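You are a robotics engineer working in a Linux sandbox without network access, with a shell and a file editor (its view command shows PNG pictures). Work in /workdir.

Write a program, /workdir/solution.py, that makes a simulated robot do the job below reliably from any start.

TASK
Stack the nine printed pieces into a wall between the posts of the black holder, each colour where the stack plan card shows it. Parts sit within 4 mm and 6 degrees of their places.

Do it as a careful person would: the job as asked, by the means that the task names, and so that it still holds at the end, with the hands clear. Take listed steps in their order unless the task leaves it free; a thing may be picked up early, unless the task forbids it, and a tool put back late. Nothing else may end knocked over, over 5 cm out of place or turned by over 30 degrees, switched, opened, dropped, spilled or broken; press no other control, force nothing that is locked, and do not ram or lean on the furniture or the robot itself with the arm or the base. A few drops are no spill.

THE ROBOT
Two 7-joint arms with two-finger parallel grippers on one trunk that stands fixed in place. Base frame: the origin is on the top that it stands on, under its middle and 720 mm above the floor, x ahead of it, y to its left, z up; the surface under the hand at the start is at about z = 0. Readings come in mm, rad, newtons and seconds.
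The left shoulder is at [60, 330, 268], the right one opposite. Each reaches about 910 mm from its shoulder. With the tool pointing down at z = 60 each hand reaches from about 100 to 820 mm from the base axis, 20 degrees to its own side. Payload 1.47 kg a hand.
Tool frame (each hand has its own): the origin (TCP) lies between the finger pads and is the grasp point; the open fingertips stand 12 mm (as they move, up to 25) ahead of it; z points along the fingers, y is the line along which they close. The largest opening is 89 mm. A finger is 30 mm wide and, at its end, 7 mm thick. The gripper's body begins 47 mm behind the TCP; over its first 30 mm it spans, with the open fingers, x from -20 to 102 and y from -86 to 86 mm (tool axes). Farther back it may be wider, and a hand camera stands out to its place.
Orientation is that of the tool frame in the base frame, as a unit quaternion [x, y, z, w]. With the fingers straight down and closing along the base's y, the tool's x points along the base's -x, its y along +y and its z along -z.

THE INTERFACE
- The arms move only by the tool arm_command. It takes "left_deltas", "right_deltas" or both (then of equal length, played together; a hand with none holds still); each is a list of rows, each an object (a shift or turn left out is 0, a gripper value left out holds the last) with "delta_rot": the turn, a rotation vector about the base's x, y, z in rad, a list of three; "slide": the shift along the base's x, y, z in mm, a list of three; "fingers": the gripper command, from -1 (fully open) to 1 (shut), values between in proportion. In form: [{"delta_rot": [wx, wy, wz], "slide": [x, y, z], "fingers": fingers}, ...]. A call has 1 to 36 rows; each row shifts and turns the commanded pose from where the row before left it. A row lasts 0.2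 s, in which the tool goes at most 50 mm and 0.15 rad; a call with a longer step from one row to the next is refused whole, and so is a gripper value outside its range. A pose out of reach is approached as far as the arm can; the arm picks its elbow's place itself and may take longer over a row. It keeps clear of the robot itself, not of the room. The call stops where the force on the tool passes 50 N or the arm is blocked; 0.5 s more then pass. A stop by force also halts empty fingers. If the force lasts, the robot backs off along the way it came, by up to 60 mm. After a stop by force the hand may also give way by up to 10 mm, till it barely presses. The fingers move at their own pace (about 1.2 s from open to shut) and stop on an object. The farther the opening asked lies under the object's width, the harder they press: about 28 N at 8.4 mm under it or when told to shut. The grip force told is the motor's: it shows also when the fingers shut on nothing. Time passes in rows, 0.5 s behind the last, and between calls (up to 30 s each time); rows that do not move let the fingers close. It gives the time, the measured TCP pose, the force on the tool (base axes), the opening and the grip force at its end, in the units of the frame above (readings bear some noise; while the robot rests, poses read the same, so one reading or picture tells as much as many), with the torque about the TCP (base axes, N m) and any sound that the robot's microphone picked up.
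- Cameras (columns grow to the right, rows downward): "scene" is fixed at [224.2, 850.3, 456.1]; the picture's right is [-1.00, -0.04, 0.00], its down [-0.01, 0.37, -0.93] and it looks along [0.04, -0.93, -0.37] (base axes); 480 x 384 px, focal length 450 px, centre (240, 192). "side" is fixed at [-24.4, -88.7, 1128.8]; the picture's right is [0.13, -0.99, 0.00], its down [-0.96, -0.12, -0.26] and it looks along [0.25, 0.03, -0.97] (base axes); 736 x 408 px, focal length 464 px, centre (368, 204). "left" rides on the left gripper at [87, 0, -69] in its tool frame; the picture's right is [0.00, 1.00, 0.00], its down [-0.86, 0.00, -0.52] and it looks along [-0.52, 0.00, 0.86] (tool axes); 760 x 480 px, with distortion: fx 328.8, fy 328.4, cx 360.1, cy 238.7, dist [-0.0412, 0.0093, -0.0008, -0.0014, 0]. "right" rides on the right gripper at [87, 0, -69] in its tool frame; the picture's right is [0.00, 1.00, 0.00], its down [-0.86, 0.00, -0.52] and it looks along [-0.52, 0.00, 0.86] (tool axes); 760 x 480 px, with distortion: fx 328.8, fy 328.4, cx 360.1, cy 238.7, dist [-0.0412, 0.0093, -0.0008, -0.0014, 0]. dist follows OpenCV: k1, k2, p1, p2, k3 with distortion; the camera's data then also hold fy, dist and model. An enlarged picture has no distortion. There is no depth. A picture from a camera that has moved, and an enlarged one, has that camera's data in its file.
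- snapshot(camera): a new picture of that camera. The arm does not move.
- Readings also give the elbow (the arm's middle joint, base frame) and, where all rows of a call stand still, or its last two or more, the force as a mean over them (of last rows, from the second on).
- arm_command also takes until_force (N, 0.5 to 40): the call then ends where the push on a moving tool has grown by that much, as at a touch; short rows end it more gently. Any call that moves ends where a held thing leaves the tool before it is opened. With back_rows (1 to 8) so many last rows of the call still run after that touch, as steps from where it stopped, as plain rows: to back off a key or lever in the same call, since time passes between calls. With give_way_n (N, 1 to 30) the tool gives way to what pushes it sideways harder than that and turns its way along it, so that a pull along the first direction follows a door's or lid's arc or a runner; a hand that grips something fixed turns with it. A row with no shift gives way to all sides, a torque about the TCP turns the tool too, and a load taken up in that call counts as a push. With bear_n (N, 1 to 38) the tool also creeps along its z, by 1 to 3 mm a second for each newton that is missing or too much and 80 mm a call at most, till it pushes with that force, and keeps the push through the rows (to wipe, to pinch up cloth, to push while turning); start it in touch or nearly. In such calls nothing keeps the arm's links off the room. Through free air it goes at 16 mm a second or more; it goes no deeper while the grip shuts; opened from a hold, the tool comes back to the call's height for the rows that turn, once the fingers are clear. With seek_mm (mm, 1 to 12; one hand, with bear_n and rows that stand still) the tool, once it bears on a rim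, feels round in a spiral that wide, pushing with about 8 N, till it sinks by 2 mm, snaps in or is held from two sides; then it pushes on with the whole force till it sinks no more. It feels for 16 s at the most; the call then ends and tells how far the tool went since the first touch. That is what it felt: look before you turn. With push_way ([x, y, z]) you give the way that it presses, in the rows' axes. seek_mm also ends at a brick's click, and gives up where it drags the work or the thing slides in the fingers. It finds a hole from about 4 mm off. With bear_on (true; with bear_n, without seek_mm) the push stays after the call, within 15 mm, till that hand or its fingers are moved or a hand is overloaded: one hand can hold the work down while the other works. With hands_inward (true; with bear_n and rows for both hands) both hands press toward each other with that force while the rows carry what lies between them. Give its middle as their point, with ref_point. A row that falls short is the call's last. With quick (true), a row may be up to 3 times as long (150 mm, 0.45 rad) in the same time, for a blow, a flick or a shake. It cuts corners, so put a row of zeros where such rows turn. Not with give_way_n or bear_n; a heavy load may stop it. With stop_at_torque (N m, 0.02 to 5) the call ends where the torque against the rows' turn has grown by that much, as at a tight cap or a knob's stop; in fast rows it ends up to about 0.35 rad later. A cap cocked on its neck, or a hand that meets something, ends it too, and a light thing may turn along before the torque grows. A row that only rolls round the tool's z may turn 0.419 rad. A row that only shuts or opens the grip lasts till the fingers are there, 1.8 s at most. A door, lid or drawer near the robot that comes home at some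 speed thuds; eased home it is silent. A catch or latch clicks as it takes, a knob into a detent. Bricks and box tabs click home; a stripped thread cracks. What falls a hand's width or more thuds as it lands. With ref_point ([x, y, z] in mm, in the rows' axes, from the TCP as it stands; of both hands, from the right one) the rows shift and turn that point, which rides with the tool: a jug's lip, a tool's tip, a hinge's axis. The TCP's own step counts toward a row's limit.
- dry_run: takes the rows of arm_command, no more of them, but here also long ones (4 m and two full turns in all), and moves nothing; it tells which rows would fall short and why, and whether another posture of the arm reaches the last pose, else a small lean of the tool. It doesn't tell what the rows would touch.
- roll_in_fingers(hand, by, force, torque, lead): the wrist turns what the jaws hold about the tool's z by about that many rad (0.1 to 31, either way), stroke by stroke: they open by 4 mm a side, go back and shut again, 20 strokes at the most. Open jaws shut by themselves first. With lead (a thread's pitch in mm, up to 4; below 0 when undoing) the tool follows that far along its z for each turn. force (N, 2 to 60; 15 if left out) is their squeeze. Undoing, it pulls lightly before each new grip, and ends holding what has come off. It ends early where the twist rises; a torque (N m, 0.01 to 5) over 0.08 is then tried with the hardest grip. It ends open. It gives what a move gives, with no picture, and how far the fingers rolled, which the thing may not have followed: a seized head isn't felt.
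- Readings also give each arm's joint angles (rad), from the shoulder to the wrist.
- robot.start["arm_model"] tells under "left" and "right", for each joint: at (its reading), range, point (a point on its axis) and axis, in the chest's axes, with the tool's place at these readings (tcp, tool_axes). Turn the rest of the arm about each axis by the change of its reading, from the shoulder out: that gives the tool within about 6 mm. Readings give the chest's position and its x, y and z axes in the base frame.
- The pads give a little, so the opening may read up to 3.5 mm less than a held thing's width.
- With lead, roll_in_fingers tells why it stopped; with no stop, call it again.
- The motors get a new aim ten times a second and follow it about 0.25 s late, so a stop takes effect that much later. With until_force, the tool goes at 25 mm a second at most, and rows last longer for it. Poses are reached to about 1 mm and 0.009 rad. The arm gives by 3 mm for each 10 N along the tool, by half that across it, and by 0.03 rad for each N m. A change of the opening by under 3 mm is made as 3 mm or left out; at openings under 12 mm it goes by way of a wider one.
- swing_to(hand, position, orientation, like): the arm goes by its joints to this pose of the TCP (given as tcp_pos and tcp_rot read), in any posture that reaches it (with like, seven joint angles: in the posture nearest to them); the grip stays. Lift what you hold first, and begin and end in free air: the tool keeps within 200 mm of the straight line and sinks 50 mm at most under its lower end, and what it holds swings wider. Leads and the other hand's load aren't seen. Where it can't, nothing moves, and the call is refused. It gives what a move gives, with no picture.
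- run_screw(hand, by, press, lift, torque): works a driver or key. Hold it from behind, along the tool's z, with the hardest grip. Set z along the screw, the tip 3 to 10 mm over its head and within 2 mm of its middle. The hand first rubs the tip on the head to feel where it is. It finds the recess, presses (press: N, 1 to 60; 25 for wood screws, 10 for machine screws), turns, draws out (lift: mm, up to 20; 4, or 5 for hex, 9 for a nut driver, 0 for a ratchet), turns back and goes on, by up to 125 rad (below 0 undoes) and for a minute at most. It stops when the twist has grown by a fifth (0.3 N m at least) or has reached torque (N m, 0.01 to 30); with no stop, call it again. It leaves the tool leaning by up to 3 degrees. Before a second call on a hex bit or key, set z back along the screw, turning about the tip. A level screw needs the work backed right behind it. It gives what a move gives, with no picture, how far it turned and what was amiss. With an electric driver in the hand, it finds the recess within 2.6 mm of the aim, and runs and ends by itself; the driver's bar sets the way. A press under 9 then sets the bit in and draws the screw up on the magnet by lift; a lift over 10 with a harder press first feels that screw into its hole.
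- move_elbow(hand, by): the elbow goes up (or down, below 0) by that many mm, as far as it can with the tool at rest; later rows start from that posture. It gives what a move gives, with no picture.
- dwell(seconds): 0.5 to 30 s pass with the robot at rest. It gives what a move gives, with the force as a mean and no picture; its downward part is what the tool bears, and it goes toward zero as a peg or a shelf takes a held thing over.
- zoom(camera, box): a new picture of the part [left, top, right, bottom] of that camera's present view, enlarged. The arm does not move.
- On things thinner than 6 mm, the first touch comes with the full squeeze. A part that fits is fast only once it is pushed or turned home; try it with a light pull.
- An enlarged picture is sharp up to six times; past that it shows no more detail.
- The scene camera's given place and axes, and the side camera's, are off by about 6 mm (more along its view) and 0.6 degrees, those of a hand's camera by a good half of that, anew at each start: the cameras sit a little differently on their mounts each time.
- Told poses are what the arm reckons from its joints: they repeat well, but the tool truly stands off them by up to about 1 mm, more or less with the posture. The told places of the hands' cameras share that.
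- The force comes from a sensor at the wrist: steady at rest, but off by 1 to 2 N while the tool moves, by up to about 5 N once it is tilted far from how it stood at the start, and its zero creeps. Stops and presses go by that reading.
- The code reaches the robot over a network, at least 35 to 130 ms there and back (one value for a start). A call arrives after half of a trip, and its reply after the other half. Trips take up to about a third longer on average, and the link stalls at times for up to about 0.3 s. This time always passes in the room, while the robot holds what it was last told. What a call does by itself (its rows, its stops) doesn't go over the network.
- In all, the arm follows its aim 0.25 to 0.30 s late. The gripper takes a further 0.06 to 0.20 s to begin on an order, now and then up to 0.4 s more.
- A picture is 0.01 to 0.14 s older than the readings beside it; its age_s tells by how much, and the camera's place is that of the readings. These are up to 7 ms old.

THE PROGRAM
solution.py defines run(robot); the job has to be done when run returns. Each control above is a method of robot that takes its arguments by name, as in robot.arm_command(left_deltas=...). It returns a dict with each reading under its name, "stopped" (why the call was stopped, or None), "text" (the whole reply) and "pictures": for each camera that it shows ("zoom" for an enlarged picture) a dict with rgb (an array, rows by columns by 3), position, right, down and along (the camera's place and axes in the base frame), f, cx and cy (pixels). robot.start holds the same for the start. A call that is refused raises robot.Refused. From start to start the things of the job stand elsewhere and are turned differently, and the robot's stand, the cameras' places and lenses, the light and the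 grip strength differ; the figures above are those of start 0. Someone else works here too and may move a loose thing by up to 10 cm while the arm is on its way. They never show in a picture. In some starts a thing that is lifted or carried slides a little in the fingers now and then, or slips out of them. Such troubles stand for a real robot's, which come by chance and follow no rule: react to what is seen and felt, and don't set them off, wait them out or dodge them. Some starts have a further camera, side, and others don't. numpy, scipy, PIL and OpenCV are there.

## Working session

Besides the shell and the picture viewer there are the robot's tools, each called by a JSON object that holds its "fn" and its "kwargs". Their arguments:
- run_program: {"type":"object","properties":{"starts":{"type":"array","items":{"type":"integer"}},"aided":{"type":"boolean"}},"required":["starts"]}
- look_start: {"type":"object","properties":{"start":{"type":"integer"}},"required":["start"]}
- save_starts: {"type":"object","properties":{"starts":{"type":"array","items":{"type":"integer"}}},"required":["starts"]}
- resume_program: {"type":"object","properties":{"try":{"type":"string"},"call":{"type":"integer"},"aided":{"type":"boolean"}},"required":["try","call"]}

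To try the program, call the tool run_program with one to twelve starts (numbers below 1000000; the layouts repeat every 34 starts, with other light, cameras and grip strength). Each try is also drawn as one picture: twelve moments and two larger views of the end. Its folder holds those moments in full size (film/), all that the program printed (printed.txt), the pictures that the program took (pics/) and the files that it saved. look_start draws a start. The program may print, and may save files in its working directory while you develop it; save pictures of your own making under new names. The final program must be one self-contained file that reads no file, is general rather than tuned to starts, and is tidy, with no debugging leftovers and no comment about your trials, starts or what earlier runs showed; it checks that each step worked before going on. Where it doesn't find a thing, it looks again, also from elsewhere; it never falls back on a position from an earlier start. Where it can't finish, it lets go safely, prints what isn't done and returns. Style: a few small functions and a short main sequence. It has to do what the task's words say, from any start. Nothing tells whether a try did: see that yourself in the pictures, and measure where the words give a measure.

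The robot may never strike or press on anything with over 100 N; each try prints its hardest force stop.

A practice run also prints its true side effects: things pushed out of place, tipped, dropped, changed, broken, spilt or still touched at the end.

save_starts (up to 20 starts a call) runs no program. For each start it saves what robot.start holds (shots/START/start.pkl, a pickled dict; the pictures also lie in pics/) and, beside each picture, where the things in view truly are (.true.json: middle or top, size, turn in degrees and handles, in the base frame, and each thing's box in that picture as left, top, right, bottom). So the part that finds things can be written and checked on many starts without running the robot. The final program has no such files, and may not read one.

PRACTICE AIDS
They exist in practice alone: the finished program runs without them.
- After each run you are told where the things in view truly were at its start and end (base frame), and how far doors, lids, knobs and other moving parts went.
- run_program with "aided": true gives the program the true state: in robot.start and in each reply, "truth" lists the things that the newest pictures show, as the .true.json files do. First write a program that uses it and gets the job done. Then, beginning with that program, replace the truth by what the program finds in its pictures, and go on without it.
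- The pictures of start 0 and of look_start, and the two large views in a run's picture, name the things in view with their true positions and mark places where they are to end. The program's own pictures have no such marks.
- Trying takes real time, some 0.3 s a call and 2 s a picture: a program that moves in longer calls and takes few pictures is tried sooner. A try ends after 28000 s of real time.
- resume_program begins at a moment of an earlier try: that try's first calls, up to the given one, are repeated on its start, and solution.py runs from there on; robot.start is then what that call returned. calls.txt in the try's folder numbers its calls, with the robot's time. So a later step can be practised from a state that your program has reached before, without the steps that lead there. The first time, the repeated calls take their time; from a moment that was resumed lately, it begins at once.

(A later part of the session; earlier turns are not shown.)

```bash
cd /workdir && cat build.sh && ls && ls dev parts && wc -l parts/* && cat parts/a_geometry.py parts/b_shapes.py
```

```text
#!/bin/bash
# build.sh [dev]
cd /workdir; cat parts/[a-z]_*.py > solution.py; [ "$1" = dev ] && cat dev/debug.py >> solution.py; python -m py_compile solution.py; wc -l solution.py
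__pycache__
build.sh
dev
parts
pics
runs
shots
solution.py
start0
dev:
base.py
carve.py
col.py
debug.py
g1.py
g2.py
g3.py
g4.py
kin0.py
layouts.pkl
lib.py
m.png
mont.py
show.py
side_0.png
side_12.png
side_18.png
side_24.png
side_30.png
side_6.png
side_rest.png
t1.py
t2.py
t3.py
t4.py
t5.py
t6.py
t7.py

parts:
a_geometry.py
b_shapes.py
c_vision.py
d_arm.py
e_job.py
f_main.py
  144 parts/a_geometry.py
   66 parts/b_shapes.py
  269 parts/c_vision.py
  150 parts/d_arm.py
  345 parts/e_job.py
  197 parts/f_main.py
 1171 total
"""Builds the wall of nine pieces that the stack plan card shows.

The card, the holder and the pieces are found by fitting their shapes to the hand cameras'
pictures. Each piece is stood up on the table, gripped anew by its two faces and lowered
into the wall by touch. Lengths are in mm. The frames of the card, the holder and the pieces
have x to the right, y away from the viewer and z up, as seen from the front.
"""
from contextlib import suppress
from dataclasses import dataclass, replace
from functools import partial
from itertools import product
from operator import itemgetter

import cv2
import numpy as np
from scipy.ndimage import gaussian_filter1d, maximum_filter1d
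from scipy.sparse.csgraph import dijkstra
from scipy.spatial import ConvexHull, Delaunay
from scipy.spatial.transform import Rotation
from scipy.special import softmax


class Trouble(Exception):
    """A step did not work out."""


# ---------------------------------------------------------------- poses and solids
# A pose is a 4 x 4 matrix. A solid is a box with rounded edges, kept as a 5 x 4 array:
# its pose, then its three half sizes and its radius. Leading axes hold many of either.

def frame(position=(0, 0, 0), rotation=np.eye(3)):
    position, rotation = np.asarray(position), np.asarray(rotation)
    pose = np.zeros(np.broadcast_shapes(position.shape[:-1], rotation.shape[:-2]) + (4, 4))
    pose[..., :3, :3], pose[..., :3, 3], pose[..., 3, 3] = rotation, position, 1
    return pose


def shift(x=0, y=0, z=0):
    return frame(np.stack(np.broadcast_arrays(x, y, z), -1))


def turn(axis, degrees):
    vectors = np.outer(np.radians(degrees), np.eye(3)["xyz".index(axis)])
    return frame(rotation=Rotation.from_rotvec(vectors).as_matrix().reshape(np.shape(degrees) + (3, 3)))


def inverse(pose):
    back = pose[..., :3, :3].swapaxes(-1, -2)
    return frame(-(back @ pose[..., :3, 3:])[..., 0], back)


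def apply(pose, points):
    return points @ pose[..., :3, :3].swapaxes(-1, -2) + pose[..., None, :3, 3]


def difference(start, goal):
    """The shift and the rotation vector, in base axes, that lead from start to goal."""
    rotation = goal[..., :3, :3] @ start[..., :3, :3].swapaxes(-1, -2)
    return np.concatenate([goal[..., :3, 3] - start[..., :3, 3], Rotation.from_matrix(rotation).as_rotvec()], -1)


def nudged(pose, step):
    return frame(pose[..., :3, 3] + step[..., :3], Rotation.from_rotvec(step[..., 3:]).as_matrix() @ pose[..., :3, :3])


def length(vectors):
    return np.linalg.norm(vectors, axis=-1)


def unit(vectors):
    return vectors / np.maximum(length(vectors), 1e-9)[..., None]


def grid(*axes):
    return np.stack(np.meshgrid(*axes, indexing="ij"), -1).reshape(-1, len(axes)).astype(float)


def box(low, high, radius=0.0):
    low, high = np.array(low, float), np.array(high, float)
    return np.vstack([frame((low + high) / 2), [*abs(high - low) / 2, radius]])[None]


def balls(start, end, radius, count):
    return join(*[box(centre - radius, centre + radius, radius) for centre in np.linspace(start, end, count)])


def join(*groups):
    return np.concatenate(groups or [np.zeros((0, 5, 4))], -3)


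def placed(pose, solids):
    poses = pose[..., None, :, :] @ solids[..., :4, :]
    return np.concatenate([poses, np.broadcast_to(solids[..., 4:, :], poses[..., :1, :].shape)], -2)


def grown(solids, by):
    solids = solids.copy()
    solids[..., 4, :] = np.maximum(solids[..., 4, :] + by, 0)
    return solids


def corners(solids):
    return apply(solids[:, :4], grid(*[(-1, 1)] * 3) * solids[:, None, 4, :3])


def is_inside(points, solids):
    local = apply(inverse(solids[:, :4]), points.reshape(-1, 3))
    return (abs(local) < solids[:, None, 4, :3]).all(2).any(0).reshape(points.shape[:-1])


def ray_length(origin, rays, solids):
    """How far each unit ray runs before it meets a solid."""
    local = inverse(solids[:, :4])
    start, way = apply(local, origin[None]), rays @ solids[:, :3, :3] + 1e-12
    half = solids[:, None, 4, :3] * np.sign(way)
    enter, leave = ((-half - start) / way).max(-1), ((half - start) / way).min(-1)
    return np.where((enter < leave) & (enter > 0), enter, np.inf).min(0, initial=np.inf)


def separation(solids, half):
    """A lower bound of the distance from each solid to the box with these half sizes at the origin."""
    centre, sides, radius = solids[:, :3, 3], solids[:, :3, :3], solids[:, 4, 3]
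    own = sides.swapaxes(1, 2)
    axes = unit(np.concatenate([(centre - np.clip(centre, -half, half))[:, None], own, 0 * own + np.eye(3)]
                               + [np.cross(own, axis) for axis in np.eye(3)], 1))
    spread = (abs(axes @ sides) * (solids[:, 4, :3] - radius[:, None])[:, None]).sum(2)
    return (abs(axes @ centre[..., None])[..., 0] - abs(axes) @ half - spread).max(1) - radius


def clearance(groups, obstacles, enough=20.0):
    """The least gap between each group of solids and the obstacles, counted up to enough."""
    least = np.full(len(groups), enough)
    solids = groups.reshape(-1, 5, 4)
    centres = solids[:, :3, 3].copy()
    bounds = length(solids[:, 4, :3] - solids[:, 4, 3:]) + solids[:, 4, 3] + enough
    for local, (*half, radius) in zip(inverse(obstacles[:, :4]), obstacles[:, 4]):
        core = np.array(half) - radius
        outside = np.maximum(abs(apply(local, centres)) - core, 0)
        near = np.flatnonzero(np.einsum("ij,ij->i", outside, outside) < (bounds + radius) ** 2)
        near = near[least[near // groups.shape[1]] > 0]
        if len(near):
            np.minimum.at(least, near // groups.shape[1], separation(placed(local, solids[near]), core) - radius)
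    return least


# ---------------------------------------------------------------- the things of the job

PITCH, CUBE, COLUMNS, ROWS = 28.0, 27.2, 9, 4
PLATE = 8.0
HOLDER = join(box((-152.3, -38, 0), (152.3, 38, PLATE), 2), *[part for side in (-1, 1) for part in (
    box((side * 126.4, -18.4, PLATE), (side * 138.4, 18.4, 116)),
    box((side * 130, -18.4, 116), (side * 138.4, 18.4, 123.4)),
    box((-126.4, side * 14.4, PLATE), (126.4, side * 18.4, 14)))])
CARD_FACE, CARD_CELL, CARD_MARGIN = turn("x", -30), 38.0, 80.0
CARD = join(placed(CARD_FACE, box((-210, 0, 0), (210, 4, 305))), box((-205, 60, 0), (205, 195, 100)))
# The wall behind the card and the room for what hangs on it, in the card's frame.
BACK_WALL = join(box((-2000, 195, -100), (2000, 400, 1500)), box((-2000, 135, 470), (2000, 400, 1500)))
TABLE = box((-2000, -2000, -200), (2000, 2000, 0))
MAST = join(box((-47, -47, -40), (47, 47, 85), 30), box((-120, -30, 55), (75, 30, 108), 8),
            placed(shift(z=100) @ turn("y", -16), box((-20, -17, 0), (20, 17, 800), 12)),
            box((-330, -130, 640), (-90, 130, 950), 20))
# Hue in degrees from and to, and the least saturation, once the table's colour is WOOD.
HUES = {"pink": (310, 356, 0.3), "red": (352, 372, 0.68), "orange": (13, 34, 0.77), "yellow": (37, 62, 0.62),
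        "green": (80, 146, 0.4), "teal": (148, 196, 0.35), "blue": (200, 246, 0.35), "purple": (250, 308, 0.3)}
COLOURS = [*HUES, "white"]
LABELS = COLOURS + ["black", "wood"]
WOOD = np.array([172.0, 130.0, 91.0])


@dataclass(eq=False)
class Thing:
    colour: str
    shape: np.ndarray
    pose: np.ndarray = None
    slot: np.ndarray = None     # a piece's place in the holder's frame
    seated: bool = False

    @property
    def solids(self):
        return join() if self.pose is None else placed(self.pose, self.shape)


def piece_from_plan(colour, plan):
    rows, columns = np.nonzero(plan == colour)
    cells = np.c_[(columns - (COLUMNS - 1) / 2) * PITCH, 0 * rows, PLATE + CUBE / 2 + rows * PITCH]
    middle = cells.mean(0)
    cubes = [box(cell - CUBE / 2, cell + CUBE / 2, 1.1) for cell in cells - middle]
    return Thing(colour, join(*cubes), slot=frame(middle))


def symmetries(shape):
    """The turns that bring a piece's outline onto itself."""
    cells = shape[:, :3, 3]
    turns = [turn("y", quarter) @ turn("z", half) for quarter in (0, 90, 180, 270) for half in (0, 180)]
    return np.array([t for t in turns if length(apply(t, cells)[:, None] - cells).min(1).max() < 1])


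def rests(shape):
    """The poses in which a piece rests on the table, each with the lean (rad) that would tip it."""
    found = [(shift(z=CUBE / 2) @ turn("x", side), 1.0) for side in (-90, 90)]
    profile = corners(shape).reshape(-1, 3)[:, ::2]
    hull = profile[ConvexHull(profile).vertices]
    for first, second in zip(hull, np.roll(hull, -1, 0)):
        along = unit(second - first)
        height = first @ (along[1], -along[0])
        lean = np.arctan2(min(-first @ along, second @ along), height)
        if lean > 0.1:
            found.append((shift(z=height) @ turn("y", np.degrees(np.arctan2(along[1], along[0]))), lean))
    return found
```

```bash
cd /workdir && cat parts/c_vision.py
```

```text
# ---------------------------------------------------------------- seeing

# Each edge of a box: the normals of the two faces that meet there, and its direction.
BOX_EDGES = np.array([np.roll(np.diag([*signs, 1]), axis, 1) for signs in product((-1, 1), repeat=2) for axis in range(3)])
OUTLINE, CREASE, GROOVE = range(3)
FAINTEST_EDGE = 0.008
# How far (mm, rad) a fit may move each kind of unknown.
ON_TABLE = np.diag([8, 8, 0.05, 5e-4, 5e-4, 0.2])
ANYHOW = np.diag([8, 8, 8, 0.2, 0.2, 0.2])
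FIXED = np.zeros((6, 6))
IN_FINGERS = (4, 1.5, 4, 0.006, 0.08, 0.006)
IN_WALL = (0.5, 0.5, 0.3, 0.003, 0.01, 0.01)
ARM_ERROR = (0.4, 0.4, 0.4, 7e-4, 7e-4, 7e-4)
MOUNT_ERROR = (3, 3, 3, 0.006, 0.006, 0.006)


def freedom(pose, spreads):
    """Spreads along and about a pose's own axes, as a matrix in base axes."""
    return np.kron(np.eye(2), pose[:3, :3]) * spreads


def table_colour(rgb):
    hue, saturation, value = cv2.split(cv2.cvtColor(rgb.astype(np.float32), cv2.COLOR_RGB2HSV))
    wood = (hue > 8) & (hue < 45) & (saturation > 0.3) & (saturation < 0.75) & (value > 80)
    return np.median(rgb[wood], 0) if wood.any() else WOOD


def label_pixels(rgb):
    hue, saturation, value = cv2.split(cv2.cvtColor(rgb, cv2.COLOR_RGB2HSV))
    labels = np.full(hue.shape, LABELS.index("wood"), np.uint8)
    labels[saturation < 0.3] = LABELS.index("white")
    labels[value < 62] = LABELS.index("black")
    for index, (low, high, least) in enumerate(HUES.values()):
        vivid = (saturation > least) & (saturation * value > (30 if low < 70 or low > 300 else 14))
        labels[vivid & ((hue - low) % 360 < high - low)] = index
    return labels


class View:
    """A picture without distortion or colour cast, and the solids that may hide things in it."""

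    def __init__(self, picture, wood, blockers, mount=np.eye(4)):
        self.lens = np.array([[picture["f"], 0, picture["cx"] - 0.5],
                              [0, picture.get("fy", picture["f"]), picture["cy"] - 0.5], [0, 0, 1]])
        rgb = cv2.undistort(picture["rgb"], self.lens, np.array(picture.get("dist", np.zeros(5)), float))
        self.rgb = cv2.GaussianBlur((rgb * (WOOD / wood)).astype(np.float32), (0, 0), 0.7)
        self.labels = label_pixels(self.rgb)
        self.size = np.array(self.labels.shape[::-1])
        axes = Rotation.from_matrix(np.c_[picture["right"], picture["down"], picture["along"]])
        self.told = self.pose = frame(picture["position"], axes.as_matrix()) @ mount
        self.blockers = blockers

    @property
    def eye(self):
        return self.pose[:3, 3]

    def project(self, points):
        seen = (points - self.eye) @ (self.pose[:3, :3] @ self.lens.T)
        return np.where(seen[..., 2:] > 10, seen[..., :2] / np.maximum(seen[..., 2:], 10), -1e3)

    def shows(self, pixels):
        return ((pixels > 2) & (pixels < self.size - 3)).all(-1)

    def rays(self, pixels):
        return unit(np.c_[pixels, np.ones(len(pixels))] @ (self.pose[:3, :3] @ np.linalg.inv(self.lens)).T)

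    def sees(self, points, others=join()):
        free = ray_length(self.eye, unit(points - self.eye), join(self.blockers, others))
        return self.shows(self.project(points)) & (free > length(points - self.eye) - 3)

    def hidden(self, others=join()):
        """The mask of the pixels that blockers or other solids cover."""
        columns, rows = self.size // 6
        rays = self.rays((grid(range(rows), range(columns))[:, ::-1] + 0.5) * self.size / (columns, rows))
        covered = np.isfinite(ray_length(self.eye, rays, join(self.blockers, others))).reshape(rows, columns)
        return cv2.resize(covered.astype(np.float32), tuple(self.size)) > 0.5

    def sample(self, image, points):
        """The image's values where the points appear, 0 outside of it."""
        pixels = np.clip(np.rint(self.project(points)), -1, self.size).astype(int)
        return np.pad(image, (0, 1))[pixels[..., 1], pixels[..., 0]]


def edges(solids, eye):
    """Points on the edges of some solids that show from eye, their normals across the view and their kinds."""
    core = solids[:, 4, :3] - solids[:, 4, 3:]
    which, edge = grid(range(len(solids)), range(len(BOX_EDGES))).astype(int).T
    counts = np.ceil((core[which] * abs(BOX_EDGES[edge, 2])).sum(1) / 2.5).astype(int)
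    spots = np.concatenate([(2 * np.arange(count) + 1) / count - 1 for count in counts])[:, None]
    which, edge = np.repeat(which, counts), BOX_EDGES[np.repeat(edge, counts)]
    axes, radius = solids[which, :3, :3].swapaxes(1, 2), solids[which, 4, 3:]
    points = solids[which, :3, 3] + (((edge[:, 0] + edge[:, 1] + spots * edge[:, 2]) * core[which])[:, None] @ axes)[:, 0]
    faces, along = edge[:, :2] @ axes, (edge @ axes)[:, 2]
    covered = is_inside(points[:, None] + 3 * faces - faces[:, ::-1], solids)
    facing = ((faces * (eye - points)[:, None]).sum(2) > radius) & ~covered
    normals = unit(np.cross(points - eye, along))
    normals *= np.where((normals * faces.sum(1)).sum(1) < 0, -1, 1)[:, None]
    kinds = np.select([covered.any(1), facing.all(1)], [GROOVE, CREASE], OUTLINE)
    groove = (faces * np.where(covered, 1.35, 0.1)[..., None]).sum(1)
    outmost = faces[np.arange(len(faces)), (faces * normals[:, None]).sum(2).argmax(1)]
    points = points + radius * np.choose(kinds[:, None], [outmost, faces.mean(1), groove])
    shown = facing.any(1) & (ray_length(eye, unit(points - eye), grown(solids, -0.8)) > length(points - eye) - 2)
    points, normals, kinds = points[shown], normals[shown], kinds[shown]
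    backed = np.isfinite(ray_length(eye, unit(points + 2 * normals - eye), grown(solids, 0.5)))
    return points, normals, np.where(backed & (kinds == OUTLINE), CREASE, kinds)


def edge_offsets(view, thing, others, reach):
    """The visible edge points and normals, how far along each normal the picture has that edge
    (NaN where it has none within reach), and how exactly that can be told."""
    points, normals, kinds = edges(thing.solids, view.eye)
    seen = view.sees(points, others) & view.sees(points - 2 * normals, others)
    seen &= (kinds == OUTLINE) | (thing.colour != "black") & view.sees(points + 2 * normals, others)
    points, normals, kinds = points[seen], normals[seen], kinds[seen, None]
    pixel = (points - view.eye) @ view.pose[:3, 2] / view.lens[0, 0]
    if not seen.any():
        return points, normals, pixel, pixel
    span = int(min(reach / pixel.min(), 60)) + 7
    steps = np.arange(-span, span + 0.1, 0.5)
    spans = np.outer(pixel, steps)
    where = view.project(points[:, None] + spans[..., None] * normals[:, None]).astype(np.float32)
    own = cv2.remap(view.labels, where, None, cv2.INTER_NEAREST, borderMode=cv2.BORDER_REPLICATE) == LABELS.index(thing.colour)
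    colours = cv2.remap(view.rgb, where, None, cv2.INTER_LINEAR, borderMode=cv2.BORDER_REPLICATE)
    step = length(gaussian_filter1d(colours, 1, axis=1, order=1))
    valley = 4 * gaussian_filter1d(length(colours), 2, order=2, truncate=6).clip(0)
    strength = np.where(kinds == GROOVE, valley, step)
    contrast = strength / (gaussian_filter1d(length(colours), 4) + 60) / FAINTEST_EDGE
    ending = -gaussian_filter1d(1.0 * own, 3, order=1) * (kinds == OUTLINE)
    peaks = (strength == maximum_filter1d(strength, 7)) & (contrast > 1) & (abs(spans) < np.maximum(reach, 2.5 * pixel)[:, None])
    scores = np.where(peaks, -1 / np.maximum(contrast, 1) + 6 * ending - 0.5 * abs(spans) / reach, -np.inf)
    weights = strength ** 3 * (abs(steps - steps[scores.argmax(1), None]) <= 2) + 1e-9
    offsets = (weights * spans).sum(1) / weights.sum(1)
    return points, normals, np.where(peaks.any(1), offsets, np.nan), np.where(kinds[:, 0] == OUTLINE, 0.15, 0.4) + 0.5 * pixel


def support(view, thing, others):
    """The share of a thing's visible edge points that the picture bears out, and how many there are."""
    points, normals, offsets, noise = edge_offsets(view, thing, others, 1.5)
    if not len(points):
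        return 0.0, 0
    own = view.sample(view.labels, points - 3 * normals) == LABELS.index(thing.colour)
    return min((abs(offsets) < 2 * noise).mean(), 2 * own.mean()), len(points)


def lever(points, normals, pose):
    return np.c_[normals, np.cross(points - pose[:3, 3], normals)]


def adjust(views, freedoms, others=join(), reaches=(8, 5, 3, 1.5, 1.5), arm_error=0.0, mount_error=0.0):
    """Moves things and cameras, as far as each is free to, till the outlines lie on the edges seen.
    Returns the correction that the views' camera mount needs."""
    things = list(freedoms)
    starts = [item.pose for item in things + views]
    unknown = np.zeros((len(starts) + 1, 6))
    for reach in reaches:
        system, pull = np.eye(unknown.size), -unknown.ravel()
        for (i, thing), (j, view) in product(enumerate(things), enumerate(views, len(things))):
            cover = join(others, *[other.solids for other in things if other is not thing])
            found = edge_offsets(view, thing, cover, reach)
            points, normals, offsets, noise = (part[np.isfinite(found[2])] for part in found)
            slopes = np.zeros((len(points),) + unknown.shape)
            slopes[:, i] = lever(points, normals, thing.pose) @ freedoms[thing]
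            slopes[:, j] = -lever(points, normals, view.pose) @ freedom(view.pose, arm_error)
            slopes[:, -1] = -lever(points, normals, view.pose) @ freedom(view.pose, mount_error)
            slopes = slopes.reshape(len(points), unknown.size)
            weights = 1 / noise ** 2 / (1 + (offsets / np.maximum(noise, 0.5 * reach - 0.5)) ** 2) ** 2
            system += slopes.T * weights @ slopes
            pull += slopes.T * weights @ offsets
        unknown += np.linalg.solve(system, pull).reshape(-1, 6)
        mount = nudged(np.eye(4), unknown[-1] * mount_error)
        for item, start, step in zip(things + views, starts, unknown):
            item.pose = (nudged(start, freedoms[item] @ step) if item in freedoms
                         else start @ mount @ nudged(np.eye(4), step * arm_error))
    return mount


def agreement(evidence, poses):
    """How well each pose suits the evidence: triples of a view, votes for its pixels and model points."""
    return sum(view.sample(votes, apply(poses, points)).mean(-1) for view, votes, points in evidence)


def best_placing(evidence, places, step, rest=np.eye(4)):
    """The pose on the table that suits the evidence best, sought from a grid of x, y and heading."""
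    def poses(rows):
        return shift(rows[:, 0], rows[:, 1]) @ turn("z", rows[:, 2]) @ rest

    for scale in (0.5, 0.25, 0.12, 0.06, 0):
        scores = np.concatenate([agreement(evidence, poses(places[i:i + 4000])) for i in range(0, len(places), 4000)])
        best = places[np.argsort(-scores)[:6]]
        places = (best[:, None] + grid(*[(-1, 0, 1)] * 3) * step * scale).reshape(-1, 3)
    return poses(best)[0], scores.max()


def find_pattern(views, pattern, step, others=join()):
    """The pose on the table at which the views show the pattern's colours at its points, or None."""
    evidence, coverage = [], []
    for view in views:
        free = 1 - view.hidden(others).astype(np.int8)
        for names, points in pattern:
            evidence.append((view, (2 * np.isin(LABELS, names).astype(np.int8) - 1)[view.labels] * free, points))
            coverage.append((view, free, points))
    places = grid(np.arange(100, 800, step[0]), np.arange(-600, 601, step[1]), np.arange(-180, 1, step[2]))
    pose, score = best_placing(evidence, places, step)
    return pose if score > max(0.6 * len(pattern), 0.5 * agreement(coverage, pose)) else None


def card_cells():
    across, up = (np.arange(COLUMNS) - (COLUMNS - 1) / 2) * CARD_CELL, CARD_MARGIN + (np.arange(ROWS) + 0.5) * CARD_CELL
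    return grid(up, [0], across)[:, ::-1]


def find_card(views):
    paper = np.r_[grid(range(-180, 181, 60), [0], (18, 60, 248)), grid((-198, 198), [0], range(40, 300, 50))]
    drawn = np.r_[grid(range(-180, 181, 90), [0], [75]), grid((-178, 178), [0], (110, 160, 210))]
    pattern = [(list(HUES), card_cells()), (["white"], paper), (["black"], drawn)]
    return find_pattern(views, [(names, apply(CARD_FACE, points)) for names, points in pattern], (20, 20, 7.5))


def find_holder(views, card):
    body = np.r_[grid((-140, -90, -40, 40, 90, 140), (-26, 26), [PLATE]), grid((-132, 132), [0], (40, 75, 110))]
    around = np.r_[grid(range(-140, 141, 56), (-58, 58), [0]), grid((-172, 172), (-30, 30), [0])]
    return find_pattern(views, [(["black"], body), (["wood"], around)], (20, 20, 7.5), card.solids)


def read_plan(views, card):
    """The colour of each cell on the card, bottom row first; None unless each colour has four."""
    spots = apply(card.pose @ CARD_FACE, (card_cells()[:, None] + grid((-8, 0, 8), [0], (-8, 0, 8))).reshape(-1, 3))
    votes = sum(np.eye(len(LABELS))[view.sample(view.labels, spots)] * view.sees(spots)[:, None] for view in views)
    votes = votes.reshape(ROWS, COLUMNS, -1, len(LABELS)).sum(2)[..., :len(COLOURS)]
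    plan = np.array(COLOURS)[votes.argmax(2)]
    return plan if votes.max(2).min() >= 5 and all((plan == colour).sum() == 4 for colour in COLOURS) else None


def blobs(view, mask):
    """Where on the table the largest piece-sized patches of a mask lie."""
    _, _, stats, middles = cv2.connectedComponentsWithStats(
        cv2.morphologyEx(mask.astype(np.uint8), cv2.MORPH_CLOSE, np.ones((5, 5))))
    rays = view.rays(middles[1:])
    distance = (CUBE / 2 - view.eye[2]) / np.minimum(rays[:, 2], -1e-3)
    area = stats[1:, cv2.CC_STAT_AREA] * (distance / view.lens[0, 0]) ** 2 * (rays @ view.pose[:3, 2]) ** 3
    likely = np.flatnonzero((area > 1200) & (area < 16000) & (distance < 750) & (rays[:, 2] < -0.35))
    return (view.eye + rays * distance[:, None])[likely[np.argsort(abs(area[likely] - 4000))[:3]]]


def find_piece(view, piece, others):
    """The pose of a loose piece in a view, or None."""
    mask = view.labels == LABELS.index(piece.colour)
    if not len(blobs(view, mask)):
        return None
    free = ~view.hidden(others)
    votes = (mask.astype(np.int8) - (view.labels == LABELS.index("wood"))) * free
    evidence = [(view, votes, corners(grown(piece.shape, -3)).reshape(-1, 3))]
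    found = []
    for middle in blobs(view, mask & free):
        guesses = []
        for rest, _ in rests(piece.shape):
            spot = middle + (view.eye - middle) * (rest[2, 3] - middle[2]) / (view.eye[2] - middle[2])
            places = grid(range(-16, 17, 8), range(-16, 17, 8), range(0, 360, 15)) + (*spot[:2], 0)
            guesses.append(best_placing(evidence, places, (8, 8, 15), rest))
        for pose, score in guesses:
            if score > max(0.45, max(other for _, other in guesses) - 0.15):
                trial = Thing(piece.colour, piece.shape, pose)
                adjust([view], {trial: ON_TABLE}, others)
                good, total = support(view, trial, others)
                if good > max(35, 0.7 * total):
                    found.append((good / (total + 10) + 0.03 * abs(pose[2, 1]), trial.pose))
    return max(found, key=lambda entry: entry[0])[1] if found else None
```

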